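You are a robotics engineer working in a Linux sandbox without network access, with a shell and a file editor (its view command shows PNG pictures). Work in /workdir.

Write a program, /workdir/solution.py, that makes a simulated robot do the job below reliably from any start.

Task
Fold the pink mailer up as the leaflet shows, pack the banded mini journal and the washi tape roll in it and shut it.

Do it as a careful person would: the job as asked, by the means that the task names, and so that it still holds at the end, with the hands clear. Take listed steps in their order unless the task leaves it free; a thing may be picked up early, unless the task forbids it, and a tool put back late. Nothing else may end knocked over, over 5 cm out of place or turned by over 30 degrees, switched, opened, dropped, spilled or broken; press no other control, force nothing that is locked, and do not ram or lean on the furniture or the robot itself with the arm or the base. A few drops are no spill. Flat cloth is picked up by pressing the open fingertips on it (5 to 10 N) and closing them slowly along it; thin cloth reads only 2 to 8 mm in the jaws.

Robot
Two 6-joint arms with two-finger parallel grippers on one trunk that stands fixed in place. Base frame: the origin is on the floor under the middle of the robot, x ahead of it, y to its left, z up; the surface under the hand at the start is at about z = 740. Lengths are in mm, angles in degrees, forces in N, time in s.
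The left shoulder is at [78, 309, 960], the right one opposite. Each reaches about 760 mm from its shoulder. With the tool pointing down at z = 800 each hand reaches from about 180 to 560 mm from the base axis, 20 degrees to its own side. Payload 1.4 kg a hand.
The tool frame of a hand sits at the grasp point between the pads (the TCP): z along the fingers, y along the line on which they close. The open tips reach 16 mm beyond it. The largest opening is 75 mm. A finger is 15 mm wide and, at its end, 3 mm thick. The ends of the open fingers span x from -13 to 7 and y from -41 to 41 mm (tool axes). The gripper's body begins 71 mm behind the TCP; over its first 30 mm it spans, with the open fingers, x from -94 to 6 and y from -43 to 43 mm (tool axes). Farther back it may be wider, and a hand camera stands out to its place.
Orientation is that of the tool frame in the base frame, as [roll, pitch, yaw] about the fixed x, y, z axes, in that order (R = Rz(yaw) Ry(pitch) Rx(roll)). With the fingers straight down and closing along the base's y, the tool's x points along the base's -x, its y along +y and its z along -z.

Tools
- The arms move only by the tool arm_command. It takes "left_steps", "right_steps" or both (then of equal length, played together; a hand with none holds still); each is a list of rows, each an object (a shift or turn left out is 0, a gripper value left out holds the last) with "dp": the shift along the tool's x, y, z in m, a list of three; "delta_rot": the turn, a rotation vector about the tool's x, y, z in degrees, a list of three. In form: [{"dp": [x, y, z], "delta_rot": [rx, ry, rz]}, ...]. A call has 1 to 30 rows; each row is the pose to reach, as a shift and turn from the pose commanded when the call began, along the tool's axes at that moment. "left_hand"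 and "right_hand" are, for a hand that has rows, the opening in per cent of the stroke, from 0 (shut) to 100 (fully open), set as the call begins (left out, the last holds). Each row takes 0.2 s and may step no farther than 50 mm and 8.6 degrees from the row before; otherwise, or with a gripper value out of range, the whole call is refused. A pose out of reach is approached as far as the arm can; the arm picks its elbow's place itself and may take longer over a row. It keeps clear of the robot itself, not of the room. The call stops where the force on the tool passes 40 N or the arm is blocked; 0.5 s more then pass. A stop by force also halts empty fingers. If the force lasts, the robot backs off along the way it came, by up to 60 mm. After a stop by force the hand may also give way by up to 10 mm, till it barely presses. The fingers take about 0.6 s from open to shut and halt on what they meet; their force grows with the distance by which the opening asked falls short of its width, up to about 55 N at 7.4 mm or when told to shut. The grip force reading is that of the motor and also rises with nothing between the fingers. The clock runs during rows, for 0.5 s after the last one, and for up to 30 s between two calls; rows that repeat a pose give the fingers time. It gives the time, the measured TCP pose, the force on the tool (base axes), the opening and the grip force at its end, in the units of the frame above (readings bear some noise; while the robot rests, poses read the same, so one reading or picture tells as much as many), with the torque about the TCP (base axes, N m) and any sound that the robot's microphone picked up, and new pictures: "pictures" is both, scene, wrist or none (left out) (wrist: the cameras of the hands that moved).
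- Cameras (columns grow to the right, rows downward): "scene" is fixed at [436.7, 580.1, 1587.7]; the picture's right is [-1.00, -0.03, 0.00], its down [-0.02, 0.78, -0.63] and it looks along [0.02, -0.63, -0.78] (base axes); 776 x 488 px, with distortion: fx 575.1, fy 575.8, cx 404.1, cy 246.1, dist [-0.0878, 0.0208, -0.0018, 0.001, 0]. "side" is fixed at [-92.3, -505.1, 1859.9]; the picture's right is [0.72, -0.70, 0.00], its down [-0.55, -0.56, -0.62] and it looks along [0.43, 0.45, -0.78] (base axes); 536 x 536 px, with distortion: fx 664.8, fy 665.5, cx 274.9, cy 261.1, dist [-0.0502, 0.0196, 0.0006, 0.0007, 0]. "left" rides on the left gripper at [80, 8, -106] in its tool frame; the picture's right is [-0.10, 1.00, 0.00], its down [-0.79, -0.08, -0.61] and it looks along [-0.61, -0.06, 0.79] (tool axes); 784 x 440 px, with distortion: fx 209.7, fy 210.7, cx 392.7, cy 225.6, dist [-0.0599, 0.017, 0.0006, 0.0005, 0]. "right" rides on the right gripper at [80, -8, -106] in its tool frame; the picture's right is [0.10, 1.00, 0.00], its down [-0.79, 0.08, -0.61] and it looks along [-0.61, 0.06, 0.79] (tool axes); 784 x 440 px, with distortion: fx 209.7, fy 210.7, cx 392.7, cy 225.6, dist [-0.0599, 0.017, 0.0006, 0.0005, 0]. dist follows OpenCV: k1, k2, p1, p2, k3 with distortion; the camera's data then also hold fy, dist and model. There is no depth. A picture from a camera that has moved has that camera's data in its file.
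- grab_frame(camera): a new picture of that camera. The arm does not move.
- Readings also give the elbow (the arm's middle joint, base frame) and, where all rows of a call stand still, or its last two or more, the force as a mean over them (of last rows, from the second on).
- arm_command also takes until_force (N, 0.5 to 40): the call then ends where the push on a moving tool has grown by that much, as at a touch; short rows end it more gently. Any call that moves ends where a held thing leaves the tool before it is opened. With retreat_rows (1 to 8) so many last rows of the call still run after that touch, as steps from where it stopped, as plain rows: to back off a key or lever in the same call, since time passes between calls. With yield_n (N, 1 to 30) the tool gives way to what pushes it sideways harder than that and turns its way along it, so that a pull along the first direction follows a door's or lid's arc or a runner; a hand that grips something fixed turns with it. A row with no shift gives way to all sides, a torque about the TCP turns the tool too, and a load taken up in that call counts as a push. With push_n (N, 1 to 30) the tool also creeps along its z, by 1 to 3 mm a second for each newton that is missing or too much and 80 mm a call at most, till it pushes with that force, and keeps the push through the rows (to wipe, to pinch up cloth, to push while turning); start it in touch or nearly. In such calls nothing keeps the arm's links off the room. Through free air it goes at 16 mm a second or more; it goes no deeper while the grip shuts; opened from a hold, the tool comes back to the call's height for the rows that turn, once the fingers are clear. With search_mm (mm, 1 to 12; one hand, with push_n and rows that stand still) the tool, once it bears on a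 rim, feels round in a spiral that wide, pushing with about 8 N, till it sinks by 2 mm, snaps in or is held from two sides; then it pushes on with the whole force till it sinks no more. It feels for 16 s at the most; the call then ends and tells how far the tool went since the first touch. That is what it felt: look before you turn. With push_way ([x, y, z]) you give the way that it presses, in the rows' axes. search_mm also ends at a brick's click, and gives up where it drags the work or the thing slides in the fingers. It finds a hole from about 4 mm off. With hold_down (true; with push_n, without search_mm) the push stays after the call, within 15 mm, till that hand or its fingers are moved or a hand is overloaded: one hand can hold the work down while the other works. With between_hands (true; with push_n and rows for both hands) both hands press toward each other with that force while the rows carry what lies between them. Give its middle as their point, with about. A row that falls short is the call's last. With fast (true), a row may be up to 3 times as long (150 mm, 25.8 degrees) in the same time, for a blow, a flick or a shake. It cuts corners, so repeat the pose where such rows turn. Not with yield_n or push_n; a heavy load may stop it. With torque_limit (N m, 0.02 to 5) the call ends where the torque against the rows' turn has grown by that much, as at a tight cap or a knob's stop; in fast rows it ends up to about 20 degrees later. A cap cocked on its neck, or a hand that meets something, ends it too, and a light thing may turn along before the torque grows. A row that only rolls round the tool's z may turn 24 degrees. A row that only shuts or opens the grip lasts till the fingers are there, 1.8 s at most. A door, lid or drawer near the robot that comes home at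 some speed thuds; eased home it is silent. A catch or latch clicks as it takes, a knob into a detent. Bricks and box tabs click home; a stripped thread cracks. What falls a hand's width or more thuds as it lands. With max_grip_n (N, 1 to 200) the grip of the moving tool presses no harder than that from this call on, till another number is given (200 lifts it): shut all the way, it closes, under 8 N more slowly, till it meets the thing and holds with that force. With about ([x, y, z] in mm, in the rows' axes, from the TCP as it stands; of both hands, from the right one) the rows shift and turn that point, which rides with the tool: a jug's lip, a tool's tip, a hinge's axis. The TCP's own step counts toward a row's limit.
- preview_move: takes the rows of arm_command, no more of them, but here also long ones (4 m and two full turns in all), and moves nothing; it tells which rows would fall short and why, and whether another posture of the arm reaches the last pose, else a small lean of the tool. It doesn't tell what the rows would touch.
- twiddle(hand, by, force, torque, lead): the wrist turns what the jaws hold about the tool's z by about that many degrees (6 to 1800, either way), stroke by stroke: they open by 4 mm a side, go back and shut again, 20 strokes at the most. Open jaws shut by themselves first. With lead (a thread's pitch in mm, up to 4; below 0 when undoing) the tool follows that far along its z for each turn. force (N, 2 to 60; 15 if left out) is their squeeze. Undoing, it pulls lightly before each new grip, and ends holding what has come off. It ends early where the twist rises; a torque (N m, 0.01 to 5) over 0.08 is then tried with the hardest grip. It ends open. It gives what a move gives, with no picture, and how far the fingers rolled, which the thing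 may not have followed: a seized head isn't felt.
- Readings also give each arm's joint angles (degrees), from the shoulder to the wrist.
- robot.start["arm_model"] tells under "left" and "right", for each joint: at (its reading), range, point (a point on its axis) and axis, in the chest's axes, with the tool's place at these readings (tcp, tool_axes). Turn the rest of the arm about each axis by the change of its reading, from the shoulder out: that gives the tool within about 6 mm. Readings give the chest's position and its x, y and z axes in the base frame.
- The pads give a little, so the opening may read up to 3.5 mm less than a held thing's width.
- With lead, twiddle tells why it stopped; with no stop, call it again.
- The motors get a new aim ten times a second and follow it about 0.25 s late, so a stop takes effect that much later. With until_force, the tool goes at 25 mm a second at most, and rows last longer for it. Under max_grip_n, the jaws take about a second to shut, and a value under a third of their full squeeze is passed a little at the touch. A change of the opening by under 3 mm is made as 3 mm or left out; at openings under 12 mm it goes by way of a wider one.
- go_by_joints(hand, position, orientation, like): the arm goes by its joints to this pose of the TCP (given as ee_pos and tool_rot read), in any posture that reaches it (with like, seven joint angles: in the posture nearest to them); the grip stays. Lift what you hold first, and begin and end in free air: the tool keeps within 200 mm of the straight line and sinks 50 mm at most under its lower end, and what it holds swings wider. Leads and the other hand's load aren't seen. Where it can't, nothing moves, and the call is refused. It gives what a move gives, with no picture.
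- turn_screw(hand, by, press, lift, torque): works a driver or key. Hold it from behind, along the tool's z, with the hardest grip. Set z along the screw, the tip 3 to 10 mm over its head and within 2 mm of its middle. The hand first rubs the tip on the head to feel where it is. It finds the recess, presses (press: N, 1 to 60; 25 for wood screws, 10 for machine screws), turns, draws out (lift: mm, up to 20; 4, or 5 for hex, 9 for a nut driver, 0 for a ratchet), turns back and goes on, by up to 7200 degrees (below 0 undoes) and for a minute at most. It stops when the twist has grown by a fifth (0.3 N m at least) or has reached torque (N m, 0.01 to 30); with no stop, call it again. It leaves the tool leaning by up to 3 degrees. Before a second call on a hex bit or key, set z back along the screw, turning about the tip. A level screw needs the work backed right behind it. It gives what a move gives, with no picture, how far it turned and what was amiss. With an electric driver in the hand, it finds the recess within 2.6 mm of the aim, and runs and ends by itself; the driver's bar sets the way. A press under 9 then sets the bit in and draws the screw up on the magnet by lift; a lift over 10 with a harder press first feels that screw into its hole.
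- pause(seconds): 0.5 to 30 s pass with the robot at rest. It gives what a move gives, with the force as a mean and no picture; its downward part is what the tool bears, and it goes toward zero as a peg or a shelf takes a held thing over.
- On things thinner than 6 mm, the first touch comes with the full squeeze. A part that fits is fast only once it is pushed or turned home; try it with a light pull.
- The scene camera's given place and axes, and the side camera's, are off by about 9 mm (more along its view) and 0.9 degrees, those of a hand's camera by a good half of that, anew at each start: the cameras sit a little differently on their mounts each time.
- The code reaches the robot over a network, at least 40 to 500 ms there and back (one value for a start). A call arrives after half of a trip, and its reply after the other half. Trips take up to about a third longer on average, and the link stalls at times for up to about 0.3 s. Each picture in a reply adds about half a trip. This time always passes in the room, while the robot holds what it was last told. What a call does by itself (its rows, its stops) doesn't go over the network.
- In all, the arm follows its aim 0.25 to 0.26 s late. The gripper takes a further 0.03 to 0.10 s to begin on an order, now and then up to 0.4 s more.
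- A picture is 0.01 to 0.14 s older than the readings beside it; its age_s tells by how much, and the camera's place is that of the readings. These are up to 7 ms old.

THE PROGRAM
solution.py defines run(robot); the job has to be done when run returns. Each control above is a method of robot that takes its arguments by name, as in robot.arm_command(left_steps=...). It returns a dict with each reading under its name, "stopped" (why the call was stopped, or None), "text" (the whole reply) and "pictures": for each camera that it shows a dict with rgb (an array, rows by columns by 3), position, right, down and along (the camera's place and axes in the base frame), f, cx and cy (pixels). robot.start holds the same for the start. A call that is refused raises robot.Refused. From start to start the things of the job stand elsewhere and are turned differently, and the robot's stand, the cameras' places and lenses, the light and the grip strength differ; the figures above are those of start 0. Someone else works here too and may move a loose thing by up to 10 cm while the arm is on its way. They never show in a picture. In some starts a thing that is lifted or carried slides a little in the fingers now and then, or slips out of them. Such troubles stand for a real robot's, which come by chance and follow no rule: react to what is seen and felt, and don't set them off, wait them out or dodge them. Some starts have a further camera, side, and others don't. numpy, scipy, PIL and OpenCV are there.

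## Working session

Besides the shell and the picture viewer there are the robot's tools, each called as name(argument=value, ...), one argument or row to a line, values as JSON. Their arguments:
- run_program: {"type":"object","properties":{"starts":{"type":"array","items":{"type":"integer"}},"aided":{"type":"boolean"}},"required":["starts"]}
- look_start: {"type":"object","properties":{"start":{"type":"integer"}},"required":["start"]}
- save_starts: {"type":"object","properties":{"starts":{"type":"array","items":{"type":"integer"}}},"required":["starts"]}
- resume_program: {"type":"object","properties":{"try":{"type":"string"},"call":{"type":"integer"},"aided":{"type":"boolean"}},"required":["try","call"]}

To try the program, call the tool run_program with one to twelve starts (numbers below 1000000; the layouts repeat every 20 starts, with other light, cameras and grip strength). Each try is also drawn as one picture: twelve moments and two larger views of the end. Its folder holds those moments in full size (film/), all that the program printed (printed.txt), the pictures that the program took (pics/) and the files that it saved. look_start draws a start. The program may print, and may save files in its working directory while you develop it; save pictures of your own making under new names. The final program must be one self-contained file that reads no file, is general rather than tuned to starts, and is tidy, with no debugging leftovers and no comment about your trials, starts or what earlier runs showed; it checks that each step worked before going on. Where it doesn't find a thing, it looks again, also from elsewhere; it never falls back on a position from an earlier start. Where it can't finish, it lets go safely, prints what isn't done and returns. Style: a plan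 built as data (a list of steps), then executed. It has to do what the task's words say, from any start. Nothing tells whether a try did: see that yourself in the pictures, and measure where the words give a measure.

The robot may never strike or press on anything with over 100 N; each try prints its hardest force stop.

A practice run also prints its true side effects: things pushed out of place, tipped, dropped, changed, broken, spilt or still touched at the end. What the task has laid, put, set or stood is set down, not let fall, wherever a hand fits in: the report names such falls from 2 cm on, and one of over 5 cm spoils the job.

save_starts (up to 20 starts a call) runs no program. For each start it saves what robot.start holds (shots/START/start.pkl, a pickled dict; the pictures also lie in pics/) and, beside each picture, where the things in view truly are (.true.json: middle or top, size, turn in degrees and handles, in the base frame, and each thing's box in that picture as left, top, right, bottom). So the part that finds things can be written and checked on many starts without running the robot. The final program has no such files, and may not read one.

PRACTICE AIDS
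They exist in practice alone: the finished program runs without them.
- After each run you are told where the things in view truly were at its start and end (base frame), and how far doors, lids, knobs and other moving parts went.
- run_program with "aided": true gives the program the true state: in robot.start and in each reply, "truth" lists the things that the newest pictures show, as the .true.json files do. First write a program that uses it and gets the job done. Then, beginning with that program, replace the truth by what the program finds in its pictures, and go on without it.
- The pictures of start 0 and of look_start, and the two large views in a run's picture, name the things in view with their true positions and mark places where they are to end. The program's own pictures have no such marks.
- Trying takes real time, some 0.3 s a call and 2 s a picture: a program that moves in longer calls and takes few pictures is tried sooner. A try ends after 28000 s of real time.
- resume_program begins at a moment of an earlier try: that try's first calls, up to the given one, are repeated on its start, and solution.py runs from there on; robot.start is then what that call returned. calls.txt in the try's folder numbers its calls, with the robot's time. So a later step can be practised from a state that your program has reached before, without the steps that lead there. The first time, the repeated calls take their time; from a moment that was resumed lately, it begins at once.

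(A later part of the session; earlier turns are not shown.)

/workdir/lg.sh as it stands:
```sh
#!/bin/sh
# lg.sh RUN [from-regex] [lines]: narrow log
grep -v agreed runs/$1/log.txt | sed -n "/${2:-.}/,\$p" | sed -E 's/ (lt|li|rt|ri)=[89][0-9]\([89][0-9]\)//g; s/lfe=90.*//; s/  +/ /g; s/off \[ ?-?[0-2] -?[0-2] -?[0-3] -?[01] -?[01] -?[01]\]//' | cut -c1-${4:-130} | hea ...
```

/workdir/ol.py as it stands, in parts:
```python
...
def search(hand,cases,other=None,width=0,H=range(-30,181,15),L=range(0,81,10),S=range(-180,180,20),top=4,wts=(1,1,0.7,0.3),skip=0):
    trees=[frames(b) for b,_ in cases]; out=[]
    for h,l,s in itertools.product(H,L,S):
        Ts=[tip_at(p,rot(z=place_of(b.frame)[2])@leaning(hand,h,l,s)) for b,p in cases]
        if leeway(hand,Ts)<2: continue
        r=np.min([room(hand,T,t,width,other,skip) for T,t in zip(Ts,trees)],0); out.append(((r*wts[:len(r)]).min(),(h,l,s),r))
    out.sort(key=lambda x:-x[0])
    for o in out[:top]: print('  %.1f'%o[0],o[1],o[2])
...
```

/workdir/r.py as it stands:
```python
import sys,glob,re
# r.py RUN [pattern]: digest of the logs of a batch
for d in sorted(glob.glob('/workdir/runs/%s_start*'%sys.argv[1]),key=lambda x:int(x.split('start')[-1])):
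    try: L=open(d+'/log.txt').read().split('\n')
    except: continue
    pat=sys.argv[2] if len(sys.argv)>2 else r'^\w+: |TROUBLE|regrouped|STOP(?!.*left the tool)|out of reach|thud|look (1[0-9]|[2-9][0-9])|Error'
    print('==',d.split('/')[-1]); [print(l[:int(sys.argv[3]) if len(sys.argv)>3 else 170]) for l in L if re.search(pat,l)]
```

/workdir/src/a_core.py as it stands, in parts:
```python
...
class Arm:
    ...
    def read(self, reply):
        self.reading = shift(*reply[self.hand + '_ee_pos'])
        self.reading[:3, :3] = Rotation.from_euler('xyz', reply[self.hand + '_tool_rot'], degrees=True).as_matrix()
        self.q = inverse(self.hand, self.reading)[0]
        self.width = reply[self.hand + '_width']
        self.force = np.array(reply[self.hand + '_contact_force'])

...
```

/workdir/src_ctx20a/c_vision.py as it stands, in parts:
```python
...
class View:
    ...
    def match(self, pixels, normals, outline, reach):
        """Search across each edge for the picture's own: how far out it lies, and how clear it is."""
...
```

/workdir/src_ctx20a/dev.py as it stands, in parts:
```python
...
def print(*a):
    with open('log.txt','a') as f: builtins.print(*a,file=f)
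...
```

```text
truly, at the end (base frame, mm): pink mailer lid middle [398.0, 93.0, 797.0], turned to 91.5 degrees (shut 90.0, open 0.0); pink mailer right wall top middle [397.0, 8.0, 800.0], turned to 90.2 degrees (shut 90.0, open 0.0); pink mailer front wall middle [346.0, 94.0, 770.0], turned to 89.3 degrees (shut 90.0, open 0.0); pink mailer tuck flap middle [349.0, 94.0, 769.0], turned to 88.1 degrees (shut 90.0, open 0.0); pink mailer right lid wing middle [398.0, 16.0, 776.0], turned to 89.4 degrees (shut 90.0, open 0.0); pink mailer right front ear middle [367.0, 8.0, 769.0], turned to 89.4 degrees (shut 90.0, open 0.0); pink mailer right inner wall middle [397.0, 12.0, 771.0], turned to 89.1 degrees (shut 90.0, open 0.0); pink mailer right outer wall middle [397.0, 5.0, 771.0], turned to 89.5 degrees (shut 90.0, open 0.0); pink mailer left wall top middle [399.0, 178.0, 799.0], turned to 94.0 degrees (shut 90.0, open 0.0); pink mailer back wall middle [449.0, 92.0, 771.0], turned to 91.2 degrees (shut 90.0, open 0.0); pink mailer left lid wing middle [400.0, 170.0, 776.0], turned to 89.6 degrees (shut 90.0, open 0.0); pink mailer left inner wall middle [399.0, 174.0, 771.0], turned to 85.3 degrees (shut 90.0, open 0.0); pink mailer left outer wall middle [399.0, 182.0, 771.0], turned to 89.5 degrees (shut 90.0, open 0.0); order board middle [338.0, -198.0, 742.0], turned -95.0 degrees; mailer leaflet middle [726.0, 84.0, 873.0], turned -86.0 degrees
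truly, parts that move: pink mailer back wall turns from 90 (shut) to 0 (open) degrees: -0 at the start, -0.9 to 91.3 on the way, 91.2 at the end; pink mailer front wall turns from 90 (shut) to 0 (open) degrees: 0 at the start, -0.2 to 142.7 on the way, 89.3 at the end; pink mailer left outer wall turns from 90 (shut) to 0 (open) degrees: -0 at the start, -5.6 to 90.4 on the way, 89.5 at the end; pink mailer left back ear turns from 90 (shut) to 0 (open) degrees: 0 at the start, -20.4 to 145.1 on the way, 90 at the end; pink mailer left front ear turns from 90 (shut) to 0 (open) degrees: -0 at the start, -18.3 to 143.6 on the way, 89.4 at the end; pink mailer left wall top turns from 90 (shut) to 0 (open) degrees: -0 at the start, -0 to 98.9 on the way, 94 at the end; pink mailer right outer wall turns from 90 (shut) to 0 (open) degrees: -0 at the start, -0 to 95.1 on the way, 89.5 at the end; pink mailer right back ear turns from 90 (shut) to 0 (open) degrees: 0 at the start, -18.3 to 140.3 on the way, 89.4 at the end
done ['scoop2', 'roll'] 0 cheats 2 clicks 1065s

start 54: the program ran to its end; ended at 1149 s after 785 calls; force stops 0; side effects: none; picture: runs/137_start54/film.png
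truly, at the start (base frame, mm): pink mailer middle [407.0, 151.0, 741.0], turned -72.0 degrees; banded mini journal middle [505.0, -134.0, 752.0], turned 132.0 degrees; pink mailer inside top [411.0, 152.0, 743.0], turned -72.0 degrees; washi tape roll middle [580.0, -75.0, 752.0], turned -52.0 degrees; pink mailer front wall middle [331.0, 126.0, 741.0], turned to 0.0 degrees (shut 90.0, open 0.0); pink mailer left front ear middle [299.0, 229.0, 741.0], turned to -0.0 degrees (shut 90.0, open 0.0); pink mailer left outer wall middle [371.0, 263.0, 741.0], turned to -0.0 degrees (shut 90.0, open 0.0); pink mailer left wall top middle [361.0, 294.0, 741.0], turned to -0.0 degrees (shut 90.0, open 0.0); pink mailer back wall middle [484.0, 176.0, 741.0], turned to -0.0 degrees (shut 90.0, open 0.0); pink mailer left back ear middle [449.0, 277.0, 741.0], turned to 0.0 degrees (shut 90.0, open 0.0); pink mailer left inner wall middle [351.0, 324.0, 741.0], turned to -0.0 degrees (shut 90.0, open 0.0); pink mailer right front ear middle [365.0, 24.0, 741.0], turned to -0.0 degrees (shut 90.0, open 0.0); pink mailer right outer wall middle [443.0, 39.0, 741.0], turned to -0.0 degrees (shut 90.0, open 0.0); pink mailer right inner wall middle [463.0, -22.0, 741.0], turned to -0.0 degrees (shut 90.0, open 0.0); pink mailer right wall top middle [453.0, 8.0, 741.0], turned to -0.0 degrees (shut 90.0, open 0.0); pink mailer right back ear middle [515.0, 73.0, 741.0], turned to 0.0 degrees (shut 90.0, open 0.0)
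truly, at the end (base frame, mm): pink mailer middle [392.0, 93.0, 741.0], turned -91.0 degrees; pink mailer lid middle [393.0, 93.0, 797.0], turned to 91.5 degrees (shut 90.0, open 0.0); pink mailer right wall top middle [391.0, 8.0, 799.0], turned to 93.5 degrees (shut 90.0, open 0.0); pink mailer front wall middle [341.0, 94.0, 770.0], turned to 89.3 degrees (shut 90.0, open 0.0); pink mailer tuck flap middle [344.0, 94.0, 769.0], turned to 88.1 degrees (shut 90.0, open 0.0); pink mailer right lid wing middle [392.0, 17.0, 776.0], turned to 92.2 degrees (shut 90.0, open 0.0); pink mailer right front ear middle [362.0, 8.0, 769.0], turned to 89.4 degrees (shut 90.0, open 0.0); pink mailer right inner wall middle [391.0, 12.0, 771.0], turned to 85.8 degrees (shut 90.0, open 0.0); pink mailer right outer wall middle [391.0, 5.0, 771.0], turned to 89.5 degrees (shut 90.0, open 0.0); pink mailer back wall middle [443.0, 92.0, 771.0], turned to 91.2 degrees (shut 90.0, open 0.0); pink mailer left wall top middle [394.0, 178.0, 799.0], turned to 94.1 degrees (shut 90.0, open 0.0); pink mailer left lid wing middle [395.0, 170.0, 776.0], turned to 89.1 degrees (shut 90.0, open 0.0); pink mailer left inner wall middle [394.0, 175.0, 771.0], turned to 85.2 degrees (shut 90.0, open 0.0); pink mailer left outer wall middle [394.0, 182.0, 771.0], turned to 89.5 degrees (shut 90.0, open 0.0); order board middle [536.0, -109.0, 742.0], turned 128.0 degrees
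truly, parts that move: pink mailer front wall turns from 90 (shut) to 0 (open) degrees: 0 at the start, 0 to 143.1 on the way, 89.3 at the end; pink mailer left front ear turns from 90 (shut) to 0 (open) degrees: -0 at the start, -19.3 to 143 on the way, 89.4 at the end; pink mailer left outer wall turns from 90 (shut) to 0 (open) degrees: -0 at the start, -5.4 to 90.4 on the way, 89.5 at the end; pink mailer left wall top turns from 90 (shut) to 0 (open) degrees: -0 at the start, -0 to 99.4 on the way, 94.1 at the end; pink mailer back wall turns from 90 (shut) to 0 (open) degrees: -0 at the start, -1.7 to 91.3 on the way, 91.2 at the end; pink mailer left back ear turns from 90 (shut) to 0 (open) degrees: 0 at the start, -21 to 146.4 on the way, 89.8 at the end; pink mailer left inner wall turns from 90 (shut) to 0 (open) degrees: -0 at the start, -0 to 111.9 on the way, 85.2 at the end; pink mailer right front ear turns from 90 (shut) to 0 (open) degrees: -0 at the start, -16.9 to 139.3 on the way, 89.4 at the end
done [] 0 cheats 2 clicks 958s

start 55: the program ran to its end; ended at 1399 s after 882 calls; force stops 0; side effects: none; picture: runs/137_start55/film.png
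truly, at the start (base frame, mm): pink mailer middle [297.0, 228.0, 741.0], turned -97.0 degrees; banded mini journal middle [347.0, -95.0, 752.0], turned -21.0 degrees; pink mailer inside top [301.0, 228.0, 743.0], turned -97.0 degrees; washi tape roll middle [308.0, -181.0, 752.0], turned 155.0 degrees; order board middle [331.0, -131.0, 742.0], turned -25.0 degrees; pink mailer right inner wall middle [276.0, 48.0, 741.0], turned to -0.0 degrees (shut 90.0, open 0.0); pink mailer right wall top middle [280.0, 79.0, 741.0], turned to -0.0 degrees (shut 90.0, open 0.0); pink mailer front wall middle [218.0, 237.0, 741.0], turned to 0.0 degrees (shut 90.0, open 0.0); pink mailer back wall middle [377.0, 219.0, 741.0], turned to -0.0 degrees (shut 90.0, open 0.0); pink mailer left outer wall middle [311.0, 345.0, 741.0], turned to -0.0 degrees (shut 90.0, open 0.0); pink mailer right outer wall middle [284.0, 111.0, 741.0], turned to -0.0 degrees (shut 90.0, open 0.0); pink mailer left front ear middle [231.0, 344.0, 741.0], turned to -0.0 degrees (shut 90.0, open 0.0); pink mailer left back ear middle [388.0, 326.0, 741.0], turned to 0.0 degrees (shut 90.0, open 0.0); pink mailer right back ear middle [363.0, 112.0, 741.0], turned to 0.0 degrees (shut 90.0, open 0.0); pink mailer left wall top middle [314.0, 377.0, 741.0], turned to -0.0 degrees (shut 90.0, open 0.0); pink mailer left inner wall middle [318.0, 408.0, 741.0], turned to -0.0 degrees (shut 90.0, open 0.0)
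truly, at the end (base frame, mm): pink mailer lid middle [399.0, 89.0, 797.0], turned to 91.5 degrees (shut 90.0, open 0.0); pink mailer right wall top middle [399.0, 3.0, 800.0], turned to 84.7 degrees (shut 90.0, open 0.0); pink mailer front wall middle [347.0, 89.0, 770.0], turned to 89.3 degrees (shut 90.0, open 0.0); pink mailer tuck flap middle [350.0, 89.0, 769.0], turned to 88.0 degrees (shut 90.0, open 0.0); pink mailer right lid wing middle [400.0, 13.0, 776.0], turned to 93.3 degrees (shut 90.0, open 0.0); pink mailer right front ear middle [369.0, 4.0, 769.0], turned to 89.4 degrees (shut 90.0, open 0.0); pink mailer right inner wall middle [399.0, 7.0, 772.0], turned to 94.6 degrees (shut 90.0, open 0.0); pink mailer right outer wall middle [399.0, 0.0, 771.0], turned to 89.5 degrees (shut 90.0, open 0.0); pink mailer back wall middle [450.0, 88.0, 771.0], turned to 91.2 degrees (shut 90.0, open 0.0); pink mailer left wall top middle [399.0, 174.0, 799.0], turned to 94.0 degrees (shut 90.0, open 0.0); pink mailer left lid wing middle [400.0, 166.0, 776.0], turned to 89.1 degrees (shut 90.0, open 0.0); pink mailer left inner wall middle [399.0, 170.0, 771.0], turned to 85.3 degrees (shut 90.0, open 0.0); pink mailer left outer wall middle [399.0, 177.0, 771.0], turned to 89.5 degrees (shut 90.0, open 0.0); order board middle [331.0, -131.0, 742.0], turned -25.0 degrees; mailer leaflet middle [741.0, 262.0, 873.0], turned -94.0 degrees
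truly, parts that move: pink mailer right inner wall turns from 90 (shut) to 0 (open) degrees: -0 at the start, -0 to 123.8 on the way, 94.6 at the end; pink mailer right wall top turns from 90 (shut) to 0 (open) degrees: -0 at the start, -0 to 87.6 on the way, 84.7 at the end; pink mailer front wall turns from 90 (shut) to 0 (open) degrees: 0 at the start, -0.2 to 142.2 on the way, 89.3 at the end; pink mailer back wall turns from 90 (shut) to 0 (open) degrees: -0 at the start, -1.1 to 91.3 on the way, 91.2 at the end; pink mailer left outer wall turns from 90 (shut) to 0 (open) degrees: -0 at the start, -3.6 to 90.4 on the way, 89.5 at the end; pink mailer right outer wall turns from 90 (shut) to 0 (open) degrees: -0 at the start, -0 to 97.2 on the way, 89.5 at the end; pink mailer left front ear turns from 90 (shut) to 0 (open) degrees: -0 at the start, -17.2 to 143.5 on the way, 89.4 at the end; pink mailer left back ear turns from 90 (shut) to 0 (open) degrees: 0 at the start, -21.1 to 145 on the way, 89.7 at the end
done ['roll'] 0 cheats 2 clicks 1136s

start 56: the program ran to its end; ended at 887 s after 647 calls; force stops 0; side effects: none; picture: runs/137_start56/film.png
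truly, at the start (base frame, mm): pink mailer middle [428.0, 204.0, 742.0], turned -94.0 degrees; banded mini journal middle [411.0, -140.0, 752.0], turned -138.0 degrees; pink mailer inside top [432.0, 203.0, 743.0], turned -94.0 degrees; washi tape roll middle [353.0, -65.0, 752.0], turned 38.0 degrees; order board middle [386.0, -109.0, 742.0], turned -142.0 degrees; pink mailer right inner wall middle [416.0, 23.0, 742.0], turned to 0.0 degrees (shut 90.0, open 0.0); pink mailer right wall top middle [418.0, 54.0, 742.0], turned to 0.0 degrees (shut 90.0, open 0.0); pink mailer right front ear middle [342.0, 101.0, 742.0], turned to -0.0 degrees (shut 90.0, open 0.0); pink mailer right outer wall middle [420.0, 86.0, 742.0], turned to -0.0 degrees (shut 90.0, open 0.0); pink mailer right back ear middle [500.0, 91.0, 742.0], turned to -0.0 degrees (shut 90.0, open 0.0); pink mailer left front ear middle [355.0, 316.0, 742.0], turned to -0.0 degrees (shut 90.0, open 0.0); pink mailer left inner wall middle [439.0, 385.0, 742.0], turned to 0.0 degrees (shut 90.0, open 0.0); pink mailer left wall top middle [437.0, 353.0, 742.0], turned to 0.0 degrees (shut 90.0, open 0.0); pink mailer front wall middle [348.0, 209.0, 742.0], turned to 0.0 degrees (shut 90.0, open 0.0); pink mailer left outer wall middle [435.0, 321.0, 742.0], turned to -0.0 degrees (shut 90.0, open 0.0); pink mailer right lid wing middle [581.0, 96.0, 742.0], turned to -0.0 degrees (shut 90.0, open 0.0)
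truly, at the end (base frame, mm): pink mailer middle [399.0, 96.0, 741.0], turned -88.0 degrees; banded mini journal middle [411.0, -139.0, 752.0], turned -138.0 degrees; pink mailer inside top [403.0, 96.0, 743.0], turned -88.0 degrees; washi tape roll middle [393.0, -20.0, 751.0], turned -131.0 degrees; pink mailer left lid wing middle [449.0, 196.0, 850.0], turned to -0.6 degrees (shut 90.0, open 0.0); pink mailer right lid wing middle [457.0, 0.0, 850.0], turned to -1.3 degrees (shut 90.0, open 0.0); pink mailer right wall top middle [403.0, 11.0, 800.0], turned to 80.0 degrees (shut 90.0, open 0.0); pink mailer left wall top middle [396.0, 181.0, 799.0], turned to 94.7 degrees (shut 90.0, open 0.0); order board middle [386.0, -108.0, 742.0], turned -142.0 degrees; pink mailer right outer wall middle [403.0, 8.0, 771.0], turned to 89.6 degrees (shut 90.0, open 0.0); pink mailer right inner wall middle [402.0, 15.0, 773.0], turned to 99.2 degrees (shut 90.0, open 0.0); pink mailer left outer wall middle [395.0, 185.0, 771.0], turned to 89.5 degrees (shut 90.0, open 0.0); pink mailer left inner wall middle [396.0, 177.0, 771.0], turned to 84.6 degrees (shut 90.0, open 0.0); pink mailer tuck flap middle [454.0, 98.0, 925.0], turned to 1.0 degrees (shut 90.0, open 0.0); pink mailer lid middle [453.0, 98.0, 849.0], turned to -1.1 degrees (shut 90.0, open 0.0); pink mailer front wall middle [347.0, 94.0, 770.0], turned to 89.2 degrees (shut 90.0, open 0.0)
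truly, parts that move: pink mailer right inner wall turns from 90 (shut) to 0 (open) degrees: 0 at the start, 0 to 112.1 on the way, 99.2 at the end; pink mailer right wall top turns from 90 (shut) to 0 (open) degrees: 0 at the start, 0 to 94.8 on the way, 80 at the end; pink mailer right front ear turns from 90 (shut) to 0 (open) degrees: -0 at the start, -15.8 to 137.2 on the way, 89.4 at the end; pink mailer right outer wall turns from 90 (shut) to 0 (open) degrees: -0 at the start, -0 to 90.4 on the way, 89.6 at the end; pink mailer right back ear turns from 90 (shut) to 0 (open) degrees: -0 at the start, -18.2 to 144.1 on the way, 89.4 at the end; pink mailer left front ear turns from 90 (shut) to 0 (open) degrees: -0 at the start, -17.9 to 142.9 on the way, 89.4 at the end; pink mailer left inner wall turns from 90 (shut) to 0 (open) degrees: 0 at the start, 0 to 111 on the way, 84.6 at the end; pink mailer left wall top turns from 90 (shut) to 0 (open) degrees: 0 at the start, 0 to 97.9 on the way, 94.7 at the end
LEFT pack1 ['roll', 'pack1', 'pack1', 'pack1', 'pack1'] 0 cheats 2 clicks 804s

start 58: the program ran to its end; ended at 537 s after 330 calls; force stops 0; side effects: none; picture: runs/137_start58/film.png
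truly, at the start (base frame, mm): pink mailer middle [335.0, 160.0, 741.0], turned -117.0 degrees; banded mini journal middle [419.0, -138.0, 752.0], turned 116.0 degrees; pink mailer inside top [338.0, 158.0, 743.0], turned -117.0 degrees; washi tape roll middle [507.0, -102.0, 752.0], turned -68.0 degrees; pink mailer right inner wall middle [252.0, -1.0, 741.0], turned to -0.0 degrees (shut 90.0, open 0.0); pink mailer right wall top middle [266.0, 27.0, 741.0], turned to -0.0 degrees (shut 90.0, open 0.0); pink mailer right outer wall middle [281.0, 55.0, 741.0], turned to -0.0 degrees (shut 90.0, open 0.0); pink mailer right back ear middle [356.0, 28.0, 741.0], turned to 0.0 degrees (shut 90.0, open 0.0); pink mailer right front ear middle [215.0, 101.0, 741.0], turned to -0.0 degrees (shut 90.0, open 0.0); pink mailer front wall middle [264.0, 196.0, 741.0], turned to 0.0 degrees (shut 90.0, open 0.0); pink mailer right lid wing middle [432.0, -1.0, 741.0], turned to 0.0 degrees (shut 90.0, open 0.0); pink mailer left front ear middle [314.0, 291.0, 741.0], turned to -0.0 degrees (shut 90.0, open 0.0); pink mailer back wall middle [406.0, 123.0, 741.0], turned to -0.0 degrees (shut 90.0, open 0.0); pink mailer left outer wall middle [389.0, 264.0, 741.0], turned to -0.0 degrees (shut 90.0, open 0.0); order board middle [456.0, -123.0, 742.0], turned 112.0 degrees; pink mailer left wall top middle [404.0, 293.0, 741.0], turned to -0.0 degrees (shut 90.0, open 0.0)
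truly, at the end (base frame, mm): pink mailer middle [379.0, 199.0, 742.0], turned -90.0 degrees; banded mini journal middle [419.0, -138.0, 752.0], turned 116.0 degrees; pink mailer inside top [383.0, 199.0, 743.0], turned -90.0 degrees; washi tape roll middle [507.0, -102.0, 752.0], turned -68.0 degrees; pink mailer right inner wall middle [380.0, 81.0, 821.0], turned to 13.1 degrees (shut 90.0, open 0.0); pink mailer right wall top middle [380.0, 74.0, 790.0], turned to 39.1 degrees (shut 90.0, open 0.0); pink mailer left inner wall middle [379.0, 365.0, 770.0], turned to 13.4 degrees (shut 90.0, open 0.0); pink mailer right outer wall middle [380.0, 92.0, 764.0], turned to 51.5 degrees (shut 90.0, open 0.0); pink mailer left front ear middle [318.0, 306.0, 768.0], turned to -7.4 degrees (shut 90.0, open 0.0); pink mailer right front ear middle [343.0, 111.0, 774.0], turned to 84.2 degrees (shut 90.0, open 0.0); pink mailer left wall top middle [379.0, 348.0, 744.0], turned to 44.1 degrees (shut 90.0, open 0.0); pink mailer left outer wall middle [379.0, 316.0, 742.0], turned to 0.1 degrees (shut 90.0, open 0.0); pink mailer right back ear middle [444.0, 106.0, 774.0], turned to 70.2 degrees (shut 90.0, open 0.0); pink mailer left back ear middle [455.0, 306.0, 755.0], turned to -3.3 degrees (shut 90.0, open 0.0); pink mailer right lid wing middle [524.0, 101.0, 798.0], turned to -0.0 degrees (shut 90.0, open 0.0); pink mailer left lid wing middle [523.0, 297.0, 798.0], turned to -0.0 degrees (shut 90.0, open 0.0)
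truly, parts that move: pink mailer right inner wall turns from 90 (shut) to 0 (open) degrees: -0 at the start, -0 to 37.9 on the way, 13.1 at the end; pink mailer right wall top turns from 90 (shut) to 0 (open) degrees: -0 at the start, -0 to 84.3 on the way, 39.1 at the end; pink mailer right outer wall turns from 90 (shut) to 0 (open) degrees: -0 at the start, -0 to 90.7 on the way, 51.5 at the end; pink mailer right back ear turns from 90 (shut) to 0 (open) degrees: 0 at the start, -18.6 to 118.9 on the way, 70.2 at the end; pink mailer right front ear turns from 90 (shut) to 0 (open) degrees: -0 at the start, -16 to 142.1 on the way, 84.2 at the end; pink mailer front wall turns from 90 (shut) to 0 (open) degrees: 0 at the start, 0 to 142.9 on the way, 75.9 at the end; pink mailer right lid wing turns from 90 (shut) to 0 (open) degrees: 0 at the start, -1.5 to 0.1 on the way, -0 at the end; pink mailer left front ear turns from 90 (shut) to 0 (open) degrees: -0 at the start, -18.8 to -0 on the way, -7.4 at the end
LEFT roll ['roll', 'roll', 'roll', 'roll'] 0 cheats 0 clicks 465s
```

```bash
cd /workdir; python3 r.py 137 '^\w+: |JUMP|LOST|STOP(?!.*left the tool)|thud|settle miss|look (1[0-9]|[2-9][0-9])' 130
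```

```text
== 137_start52
  504 look 59 flap flap=-1(73) lt=80(93) li=99(86) rt=87(93) ri=93(86) off [ 1  0 -3  0  0  0]  
== 137_start53
295 STOP ('stopped in row 9 (right hand): the arm was blocked; the commanded pose is now the measured one', [361.1, 63.2, 794.9], 
scoop2: the right arm was stopped at the side flap
  314 look 31 rfe front~84(113) lt=44(50) off [ 1  1 -1  2  0  0]  
  320 look 34 front front=77(112) lfe=-7(-14) lt=44(50) off [ 0  1 -3  1  0  0]  
  329 look 36 front front=74(112) lfe=-7(-16) lt=44(50) off [ 1  2 -5  1  0  0]  
  340 look 34 front front=74(111) lfe=-7(-16) lt=44(52) off [ 4  3 -7  0  0  0]  
  355 look 30 front front=74(107) lfe=-7(-19) lt=44(54) off [ 4  4 -7  0  0  0]  
  361 look 32 rfe front=74(106) lfe=-7(-14) lt=44(50) off [ 1  1 -2  0  0  0]  
  371 look 31 rfe front~77(107) off [ 3  1 -2  0  0  0]  
roll: the right wall sprang back
== 137_start54
  settle miss 5
== 137_start55
  237 look 35 front front=78(113) lt=43(48)  
  242 look 30 front front=78(111) lt=43(49) rfe=-1(-10) off [ 1  2 -1  0  0  0]  
  260 look 35 front front=76(113) lt=43(48) li=13(9) off [ 3  3 -7  0  0  0]  
  265 look 31 front front=76(112) lt=43(47) li=13(8) rbe=86(82) off [ 2  6 -9  1  0  0]  
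  276 look 34 rfe front=76(111) lfe=-6(-2) li=13(6) rbe=86(82) rt=10(23) ri=19(2) off [ 2  3 -4  1  0  0]  
  296 look 38 rfe front=76(114) li=13(7) ri=13(7) off [ 3  2 -4  0  0  0]  
  310 look 37 front front=71(111) lt=43(48) li=13(9) ri=14(8) off [ 3  5 -9  0  0  0]  
  316 look 39 front front=71(112) lt=43(49) rt=38(43) off [ 1  3 -6  0  0  0]  
  326 look 29 rfe front~80(110) rfe=79(83) rt=38(45) off [ 3  1 -5  1  0 -1]  
  settle miss 5
roll: the right wall sprang back
== 137_start56
  settle miss 4
  settle miss 7
  settle miss 16
roll: the right hand is caught on something
  367 look 25 ri back=91(87) lid=14(9) rt=78(93) ri=102(86) off [ 5 -4 11 -8 -3  1]  
pack1: the tape is no longer there
pack1: the tape is no longer there
pack1: the tape is no longer there
pack1: the tape is no longer there
== 137_start57
== 137_start58
roll: the left hand cannot reach its place
roll: the left hand cannot reach its place
roll: the left hand cannot reach its place
roll: the left hand cannot reach its place
== 137_start62
  335 look 31 ri rt=7(40) ri=14(8)  
  349 look 29 ri rt=4(42) ri=15(7)  
stand: not folded far enough: right outer
  446 look 70 ri ro=77(90) rt=35(93) ri=76(86)  
roll: the right wall sprang back
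  settle miss 5
  553 look 59 ri ro=82(90) rt=36(93)  
  settle miss 6
roll: the right wall sprang back
  661 look 63 ri ro=80(90) rt=35(93)  
roll: the right wall sprang back
  768 look 62 ri flap=-1(3) ro=78(90) rt=35(93)  
  settle miss 5
  797 look 5 rw flap=-1(4) rt=34(49) ri=79(65) JUMP [-10.  -34.4   1.4] 
roll: the right wall sprang back
== 137_start69
  113 look 3 ri  JUMP [29.1  2.2  4.3] 
  581 look 66 ri lt=88(93) li=91(86) rt=94(25)  
  599 look 65 ri lt=88(93) li=91(86) rt=94(26) off [-1  0 -2  1  0  0]  
  626 look 65 ri lt=88(93) li=91(86) rt=94(26) off [-1  0 -2  0  0  0]  
  642 look 67 ri lt=88(93) li=91(86) rt=94(25) off [-1  0 -2  1  0  0]  
  648 look 67 ri lt=88(93) li=91(86) rt=94(26)  
  658 look 64 ri lt=88(93) li=91(86) rt=94(29)  
  676 look 63 ri lt=88(93) li=91(86) rt=94(30) off [ 1  0 -2  0  0  0]  
  682 look 62 ri lt=88(93) li=91(86) rt=94(30)  
  688 look 59 ri lt=88(93) li=91(86) rt=94(32)  
  698 look 62 ri lt=88(93) li=91(86) rt=94(31)  
  716 look 61 ri lt=88(93) li=91(86) rt=93(30) off [-2 -1 -1  0  0  0]  
  722 look 61 ri lt=88(93) li=91(86) rt=93(31)  
  738 look 63 ri rt=93(29) off [-1  0 -2  0  0  0]  
  758 look 62 ri rt=93(29)  
  763 look 59 ri rt=93(30) ri=86(90) off [-2  0 -1  0  0  0]  
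  800 look 60 ri rt=93(29) off [-3  0 -1  0  0  1]  
  808 look 60 ri rt=93(31)  
  818 look 58 ri ro=90(94) rt=93(32)  
  823 look 86 ri ro=90(99) rt=93(-8) ri=87(91)  
== 137_start79
  settle miss 4
  settle miss 27
shut: the right hand is caught on something
```

```bash
cd /workdir && ./lg.sh 137_start62 "MARK .* rfe t" 32 150; echo; ./lg.sh 137_start58 "MARK .* scoop1 t" 200 150 | grep "MARK\|twisted\|slip\|roll" | head -12
```

```text
MARK 297 rfe t=624 [380 204 -88 0 0 0] front=78 back=66 lfe=-8 lbe=-6 lt=46 li=10 rfe=84 rbe=87
 302 look 2 lfe 
 306 scoop | err [ 4.8 -1.1 -10.1] F [ 7.1 -0.8 -0.7] w 44.8
 307 scoop | err [ 6.6 -1. -7. ] F [6.9 0.3 0.4] w 44.6
 308 scoop | err [ 4.3 -1.1 -3.8] F [ 8.6 -0.7 1.4] w 44.8
 313 look 3 front 
 319 scoop | err [-3.5 -0.6 4.9] F [2. 0.8 0. ] w 44.2
 320 scoop | err [-1.8 -1.6 6.6] F [3.5 0.4 2.4] w 44.2
 324 bitten | err [-11.5 6.6 2.7] F [-3.1 0.9 -0.8] w 2.2
 327 top | err [-64.8 2.6 34.8] F [ 4.5 -0.9 6. ] w 2.2
 329 lifted | err [-17.9 6.1 0.1] F [ 3.4 -1.7 -7.1] w 2.2
 335 look 31 ri rt=7(40) ri=14(8) 
MARK 335 scoop2 t=698 [378 198 -88 0 0 0] front=69 back=63 lfe=-7 lbe=-6 lt=43 li=12 rfe=88 rbe=87 ro=51 rt=40 ri=8
 344 stood | err [-0.8 -0.5 0.7] F [-0.5 0.1 -1. ] w 0.0
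 349 look 29 ri rt=4(42) ri=15(7) 
stand: not folded far enough: right outer
MARK 349 TROUBLE stand t=727 [379 198 -87 0 0 1] front=69 back=64 lfe=-6 lbe=-6 lt=42 li=13 rfe=87 rbe=88 ro=7 rt=42 ri=7
 359 look 9 ro ro=26(16) rt=4(37) ri=17(2) 
 365 look 4 ro ro=26(21) rt=4(31) ri=17(-4) 
MARK 365 regrouped t=751 [379 198 -87 0 0 -1] front=69 back=64 lfe=-6 lbe=-8 lt=42 li=14 rfe=88 rbe=88 ro=21 rt=31 ri=-4
 371 look 4 rt rt=4(29) ri=17(-5) 
 374 pinned | err [0.8 2.3 0.8] F [-3.9 -2.3 21.5] w 0.0
 382 stood | err [-8.5 5.5 11.7] F [1.7 0.3 3.2] w 0.0
 387 look 4 ro rt=5(30) ri=18(-4) 
MARK 387 stand t=796 [380 198 -87 0 0 0] front=69 back=65 lfe=-6 lbe=-7 lt=40 li=15 rfe=88 rbe=88 ro=44 rt=30 ri=-4
 393 look 2 rt li=11(15) rt=5(28) ri=18(-5) 
 route lack 0 [ 12.8 60.5 40.6 146.6] [ 24.3 153.7 208.6 210.5]
 401 look 6 ri li=11(15) ro=47(43) rt=5(29) ri=18(-5) 
 406 front front=93(69) back=86(89) lid=13(9) ro=47(43) rt=5(29) ri=18(-5) off [ 3 -7 1 -1 0 0] | err [-1.3 -6.1 -1. ] F [ 2.2 -3. 0.3] w 0.0
 414 up back=84(89) lid=13(9) rbe=90(87) ro=90(43) rt=24(29) ri=55(-5) off [ 2 -8 0 0 0 -1] | err [-1. 2.3 5.3] F [ 5.7 -1.1 0.5] w 57.2
 419 over back=84(89) lid=14(9) lw=0(-2) rbe=90(87) ro=90(43) rt=23(29) ri=132(-5) off [ 1 -8 0 0 0 -1] | err [ 1.4 -0.5 0.7] F [ 3.3 -1. 3.3] w 25.8
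421 STOP stopped in row 4 (right hand): the held thing left the tool; the comma

MARK 124 scoop1 t=188 [ 338 169 -117 0 0 1] lo=4 lt=48 li=6
 slip 3.1
 146 twisted | err [ 1.6 -5.3 -12. ] F [-2.9 3. -2.8] w 3.1
MARK 153 back t=251 [360 218 -97 34 0 0] back=85 lid=2 lw=4 lt=46 li=5 rbe=-5
 slip 3.0
 167 twisted | err [ -1.2 6.4 -13.4] F [ 1.5 -0.1 -1.5] w 3.2
MARK 174 front t=303 [380 208 -89 2 0 1] front=85 back=68 lfe=-7 lbe=-9 lt=48 li=7 rbe=-5
MARK 212 rbe t=366 [380 209 -89 0 0 0] front=77 back=28 lfe=-8 lbe=-3 lt=48 li=11 rfe=-2 rbe=71
MARK 232 rfe t=407 [380 208 -89 0 0 0] front=77 back=28 lfe=-9 lbe=-3 lo=-2 lt=48 li=12 rfe=82 rbe=71 rw=2
MARK 267 scoop2 t=469 [380 207 -89 0 0 0] front=78 back=29 lfe=-9 lbe=-3 lt=46 li=13 rfe=84 rbe=71 ro=27 rt=43 ri=9
MARK 281 stand t=496 [381 207 -89 0 0 1] front=77 back=30 lfe=-8 lbe=-2 lt=45 li=13 rfe=84 rbe=71 ro=51 rt=43 ri=10
roll: the left hand cannot reach its place
```

```bash
cd /workdir && ./lg.sh 137_start56 "MARK .* stand t" 30 170; ./lg.sh 137_start56 "MARK .* roll2 t" 12 150;  ./lg.sh 137_start79 "MARK .* bend t" 8 170
```

```text
MARK 300 stand t=475 [382 215 -89 0 0 0] front=77 back=70 lid=-3 lfe=-6 lbe=-9 lt=44 li=12 rfe=82 rbe=87 ro=47 rt=47 ri=8
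 306 look 2 lbe 
 313 look 3 lw 
 321 front front=88(76) lw=-0(-3) rw=-2(1) | err [ 1.3 -3.3 0.6] F [-0.9 -1.7 -0.3] w 0.0
 route lack -1 [-1.1 26.5 39. 90.6] [ 28.6 39.9 62.2 221.8]
 settle miss 7
 331 up lw=-0(-3) rfe=88(81) ro=83(46) rt=79(48) ri=14(8) | err [ 3.2 -1. -3.7] F [ 2.8 -2.2 0.5] w 57.2
 336 over lw=-0(-3) rfe=90(81) ro=90(46) rt=94(48) ri=60(8) | err [ 1.4 -1. 1.6] F [ 2.4 -1.3 2.6] w 26.6
 339 w22 lw=-0(-3) rt=82(76) ri=86(103) | err [ -1.5 2.8 -10.6] F [-4.3 1.8 -3. ] w 22.2
 pinch 5 8.6 37.5
 pinch 11 11.0 1.6
 pinch 8 8.8 31.6
 343 shut ro=90 rt=77 ri=103 | err [ 4.6 -0.1 -14.1] F [-1.5 0.6 0.3] w 8.8
 345 slid ro=90 rt=78 ri=103  | err [ 3.4 -2.1 -8.9] F [-3.2 -0.1 13.6] w 8.8
 pinch 12.5 13.0 0.6
 pinch 9 8.6 55.1
 349 shut ro=90 rt=78 ri=102  | err [ 5. -0. -14.5] F [-0. -0.3 -0.4] w 8.6
 351 slid ro=90 rt=78 ri=102  | err [ 3.3 -2.3 -9.1] F [-2.1 -0.8 13.5] w 8.6
 354 open rt=79(76) | err [ 8.7 -0.2 -11.4] F [-3. 0.5 -0.1] w 25.7
355 !! heard: click
 359 look 9 ri lid=13(7) off [-1 -6 1 -6 0 0] 
 settle miss 16
roll: the right hand is caught on something
MARK 363 TROUBLE roll t=570 [377 197 -88 -1 0 3] front=89 back=90 lid=7 flap=4 lfe=-9 lbe=-7 lw=-3 lt=42 li=12 rfe=90 rbe=90 ro=90 rt=93 ri=86
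 367 look 25 ri back=91(87) lid=14(9) rt=78(93) ri=102(86) off [ 5 -4 11 -8 -3 1] 
 378 look 3 li rt=79(93) ri=100(86) 
 384 look 4 rw li=10(14) rt=79(93) ri=100(86) 
MARK 384 regrouped t=588 [390 191 -87 0 0 -2] front=88 back=90 lid=8 lfe=-6 lbe=-7 lt=44 li=14 rfe=90 rbe=90 ro=90 rt=93 ri=86
 390 look 2 lfe rt=79(93) ri=100(86)  
 394 in | err [-0.1 4.5 5. ] F [-1.2 3.1 1.1] w 34.2
MARK 538 roll2 t=796 [403 96 -88 0 0 -1] front=86 back=89 
 packed? tape 0
 spot tape 1.59 [394.8 -18.8 6. ]
 hover 0.51 [394. -13.6 -3. ]
pack1: the tape is no longer there
MARK 556 TROUBLE pack1 t=816 [403 96 -88 0 0 -1] front=86 back=89 
 563 look 3 ri  
 569 look 3 ri  
MARK 569 regrouped t=827 [401 98 -88 0 0 -2] front=89 back=89 
 packed? tape 0
 spot tape 1.63 [394.4 -18.4 6. ]
 hover 0.49 [395.6 -14.4 -3. ]
MARK 727 bend t=1081 [407 94 -87 0 0 -1] front=90 back=90 flap=65 
 732 look 6 floor off [ 2 -3 -4 -1 0 0] 
 settle miss 27
shut: the right hand is caught on something
MARK 736 TROUBLE shut t=1092 [409 95 -86 1 0 1] front=89 back=90 flap=64 
 746 look 3 ro  
 752 look 3 lfe 
MARK 752 regrouped t=1110 [408 90 -86 0 0 -1] front=88 back=90 lid=2 flap=78 
```

```bash
cd /workdir && cat > t9.py <<'E'
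import glob,re
for d in sorted(glob.glob('runs/13[5-7]_start*')):
    L=open(d+'/log.txt').read().split('\n'); o=[]
    for i,l in enumerate(L):
        if re.match(r'\s+\d+ top ',l):
            b=[x for x in L[max(0,i-3):i] if 'bitten' in x]
            f=lambda x:'%4.0f%4.0f'%tuple(float(v) for v in re.search(r'err \[(.*?)\]',x).group(1).split()[::2])
            o.append((f(b[-1])+' w'+b[-1].split()[-1] if b else '   -')+' >'+f(l))
    print(d[5:],' | '.join(o))
E
python3 t9.py; ./lg.sh 137_start53 "MARK .* rfe t" 14 260
```

```text
135_start46 
136_start40    1   2 w2.2 >   0  -2 |   -5   2 w2.2 >   4  -6
136_start42    1   1 w2.2 >  -3  -2 |   -5   1 w2.2 >   4 -10
136_start44    6   3 w2.0 >  -1  -5 |   -9   4 w2.0 >   4  -8
136_start47    2   4 w2.1 >  -3  -2 |   -1   0 w2.2 >   2  -4
136_start48    2   3 w2.2 >  -2  -4 |   -8   3 w2.2 >   5  -7
136_start49    2   1 w2.1 >  -4  -4 |   -2  -0 w2.1 >   4  -6
136_start50    8  -0 w2.1 >  -3  -5 |  -11   6 w2.2 >   2  -5
136_start51    8   2 w2.1 >  -2  -6 |   -5   1 w2.1 >   2  -7
136_start57 
136_start59    2   2 w2.2 >  -2  -2 |  -13   6 w2.2 >   4   1
137_start52    2   0 w2.2 >  -4  -2 |   -5   1 w2.2 >   3  -8
137_start53    4   0 w2.0 >  -4  -6
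137_start54    7   2 w2.2 >  -2  -5 |  -10   5 w2.2 >   5  -5
137_start55    5   2 w2.1 >  -4  -5 |   -3  -2 w2.1 >   5 -10
137_start56    5   2 w2.2 >  -3  -6 |   -5   2 w2.2 >   2  -8
137_start57    0   3 w2.1 >  -3  -5 |   -5   4 w2.1 >   4 -10
137_start58    5   0 w2.0 >  -4  -4 |   -3  -2 w2.1 >   5  -9
137_start62    5   2 w2.2 >  -4  -2 |  -12   3 w2.2 > -65  35
137_start69    2   3 w2.1 >  -4  -2 |  -12   6 w2.1 >   6  -9
137_start79    3   2 w2.2 >  -2  -4 |  -10   4 w2.2 >   4 -10
MARK 264 rfe t=416 [381 204 -88 0 0 0] front=77 back=71 lfe=-8 lbe=-8 lt=48 li=10 rfe=83 rbe=84
 269 look 2 front lt=44(49) 
 275 scoop | err [ 4.4 -0.8 -10.1] F [ 8.1 -0.3 -0.2] w 44.9
 276 scoop | err [ 5.5 -0.8 -6.2] F [11.1 -2.4 2.2] w 44.9
 277 scoop | err [ 1.5 -0.6 -0.7] F [6.7 0.7 1.9] w 44.7
 282 look 3 lbe 
 288 scoop | err [-5.1 -0.5 -1.3] F [ 2.2 -0.2 1.1] w 44.4
 289 scoop | err [-2. -1.8 -0.4] F [ 1.3 -0.4 0.3] w 44.4
 293 bitten | err [-9.1 3.6 5.2] F [-2.6 0.5 0.1] w 2.0
295 STOP ('stopped in row 9 (right hand): the arm was blocked; the commanded pose is now the measured one', [361.1, 63.2, 794.9], [0.7, 0.2, 0.8], [53.9, 59.6, 0.0, 57.2, 61.1, 110.5, 45.0])
scoop2: the right arm was stopped at the side flap
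MARK 298 TROUBLE scoop2 t=458 [381 204 -88 0 0 -1] front=78 back=71 lfe=-8 lbe=-8 lt=47 li=10 rfe=82 rbe=84 rt=94 ri=6
 308 look 3 rbe lt=44(48) 
 314 look 31 rfe front~84(113) lt=44(50) off [ 1 1 -1 2 0 0] 
```

```bash
cd /workdir && ./lg.sh 137_start58 "MARK 174" 14 200; sed -n 175,212p runs/137_start58/calls.txt | grep -v grab | awk '{printf "%s:%s ",$1,$2}'; ls runs/137_start58/film runs/137_start58/pics | tr '\n' ' ' | cut -c1-1500
```

```text
MARK 174 front t=303 [380 208 -89 2 0 1] front=85 back=68 lfe=-7 lbe=-9 lt=48 li=7 rbe=-5
 180 look 4 li lt=44(50) 
 185 look 2 lfe lt=44(50) 
 189 pinned | err [0.2 1.4 2.1] F [-4.4 -3.6 22.6] w 0.0
 194 look 6 front lt=44(48) off [ 1 -3 -2 -1 0 0] 
 206 poked | err [4.2 4.2 2.2] F [ 5. -5.2 -0.7] w 0.0
 212 look 2 lo 
MARK 212 rbe t=366 [380 209 -89 0 0 0] front=77 back=28 lfe=-8 lbe=-3 lt=48 li=11 rfe=-2 rbe=71
 217 look 3 rbe lt=44(50) 
 226 poked | err [ 0.7 -2.4 -2.1] F [ 4.8 -4.5 1.1] w 0.0
 232 look 3 rbe lt=44(48)  
MARK 232 rfe t=407 [380 208 -89 0 0 0] front=77 back=28 lfe=-9 lbe=-3 lo=-2 lt=48 li=12 rfe=82 rbe=71 rw=2
 237 look 3 rbe  
 240 scoop | err [ 5.9 -3.2 -10.5] F [ 8.8 -0.7 -0.8] w 44.6
175:307.1 176:313.4 181:319.1 186:323.2 187:324.2 188:325.2 189:328.5 190:330.8 195:334.4 196:335.4 197:336.4 198:337.5 199:338.8 200:339.8 201:341.0 202:342.2 203:343.6 204:344.8 205:346.0 206:347.0 207:362.8 208:366.4 runs/137_start58/film: 00_0s.png 01_51s.png 02_89s.png 03_125s.png 04_189s.png 05_251s.png 06_363s.png 07_413s.png 08_494s.png 09_513s.png 10_524s.png 11_537s.png  runs/137_start58/pics: 000_left.json 000_left.png 000_right.json 000_right.png 000_scene.json 000_scene.png 000_side.json 000_side.png 001_scene.json 001_scene.png 002_side.json 002_side.png 003_left.json 003_left.png 004_right.json 004_right.png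 012_right.json 012_right.png 015_right.json 015_right.png 019_right.json 019_right.png 022_right.json 022_right.png 026_right.json 026_right.png 030_right.json 030_right.png 033_right.json 033_right.png 037_right.json 037_right.png 043_left.json 043_left.png 047_left.json 047_left.png 050_left.json 050_left.png 054_left.json 054_left.png 058_left.json 058_left.png 062_left.json 062_left.png 066_left.json 066_left.png 069_left.json 069_left.png 074_right.json 074_right.png 075_scene.json 075_scene.png 076_side.json 076_side.png 077_scene.json 077_scene.png 078_side.json 078_side.png 079_left.json 079_left.png 080_right.json 080_right.png 081_scene.json 081_scene.png 082_side.json 082_side.png 083_left.json 083_left.png 084_right.json 084_right.png 085_scene.json 085_scene.png 086_side.json 086_side.png 087_left.json 087_left.png 088_right.json 088_right.png 089_scene.json 089_scene.png 090_side.json 090_side.png 091_left.json 091_left.png 092_right.json 092_right.png 096_scene.json 096_scene.png 097_side.json 097_side.png 098_left.json 098_left.png 099_right.json 099_right.
```

View /workdir/runs/137_start58/film/06_363s.png

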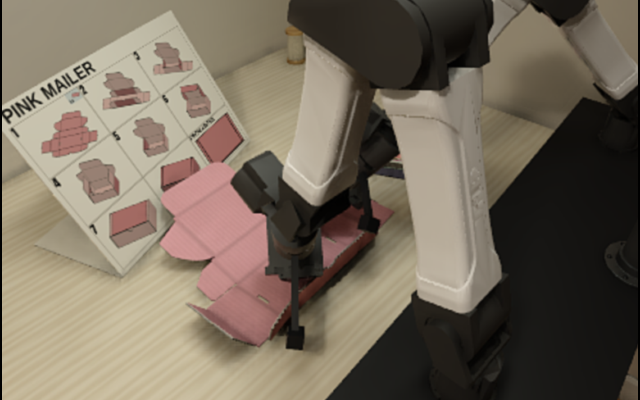

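```bash
cd /workdir && grep -h "MARK .* rbe t\|MARK .* stand t" runs/13[67]_start*/log.txt | sed -E 's/.*(rbe|stand) t.*(back=[0-9]+).*(rbe=[0-9]+).*/\1 \2 \3/' | tr '\n' ';'; echo; for d in runs/13[67]_start*; do grep -h poked $d/log.txt | head -1 | sed -E 's/.*err//; s/ +/ /g; s/w 0.0//' | tr '\n' ';'; done
```

```text
rbe back=69 rbe=86;stand back=71 rbe=87;rbe back=70 rbe=86;stand back=70 rbe=85;rbe back=68 rbe=86;stand back=70 rbe=86;rbe back=71 rbe=86;stand back=72 rbe=87;rbe back=69 rbe=87;stand back=70 rbe=88;rbe back=65 rbe=88;stand back=66 rbe=88;rbe back=71 rbe=86;stand back=71 rbe=87;rbe back=70 rbe=86;stand back=70 rbe=85;rbe back=67 rbe=88;stand back=68 rbe=88;rbe back=68 rbe=87;stand back=68 rbe=86;rbe back=70 rbe=84;stand back=70 rbe=83;rbe back=67 rbe=88;stand back=68 rbe=87;rbe back=67 rbe=86;stand back=66 rbe=84;rbe back=69 rbe=88;stand back=70 rbe=87;rbe back=70 rbe=87;stand back=70 rbe=87;rbe back=28 rbe=71;stand back=30 rbe=71;rbe back=66 rbe=87;stand back=64 rbe=88;stand back=65 rbe=88;rbe back=65 rbe=87;stand back=66 rbe=86;rbe back=66 rbe=88;stand back=67 rbe=87;
 [2.5 2.8 1. ] F [ 5.2 -3.7 2.7] ; [-0.7 0.5 4.4] F [ 0. 1.2 -0. ] ; [1. 2.1 3.3] F [ 3.4 -2.3 0.6] ; [2.2 0.3 1.5] F [ 3.4 -2.9 2.4] ; [1.5 0.7 0.1] F [ 4.5 -3.4 2.6] ; [0.5 0.6 1.9] F [ 5.3 -4.1 1.8] ; [1.6 1.2 2.1] F [ 2.1 -2.3 1. ] ; [0.8 0.6 1.7] F [ 5.7 -3.2 2.5] ; [0.9 0.5 1.1] F [ 2.1 -2.8 0.7] ; [1.4 1.9 3.3] F [ 3.5 -2.8 0.8] ; [ 3.1 -0.4 0.1] F [ 3.9 -1.8 0.9] ; [1.2 1.3 1.5] F [ 1.8 -2.2 1.1] ; [1.4 0.2 0.6] F [ 2. -1.3 0.6] ; [1.6 1.2 1.5] F [ 4.5 -4.3 2.2] ; [1.1 0.7 0.3] F [ 3.2 -2.7 1.4] ; [4.2 4.2 2.2] F [ 5. -5.2 -0.7] ; [0.2 2. 2.4] F [ 2.1 -1.8 0.7] ; [0.8 0.7 1. ] F [ 0.2 -0.2 0.4] ; [0.8 0.9 0.1] F [ 3.3 -1.7 1.1] ;
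```

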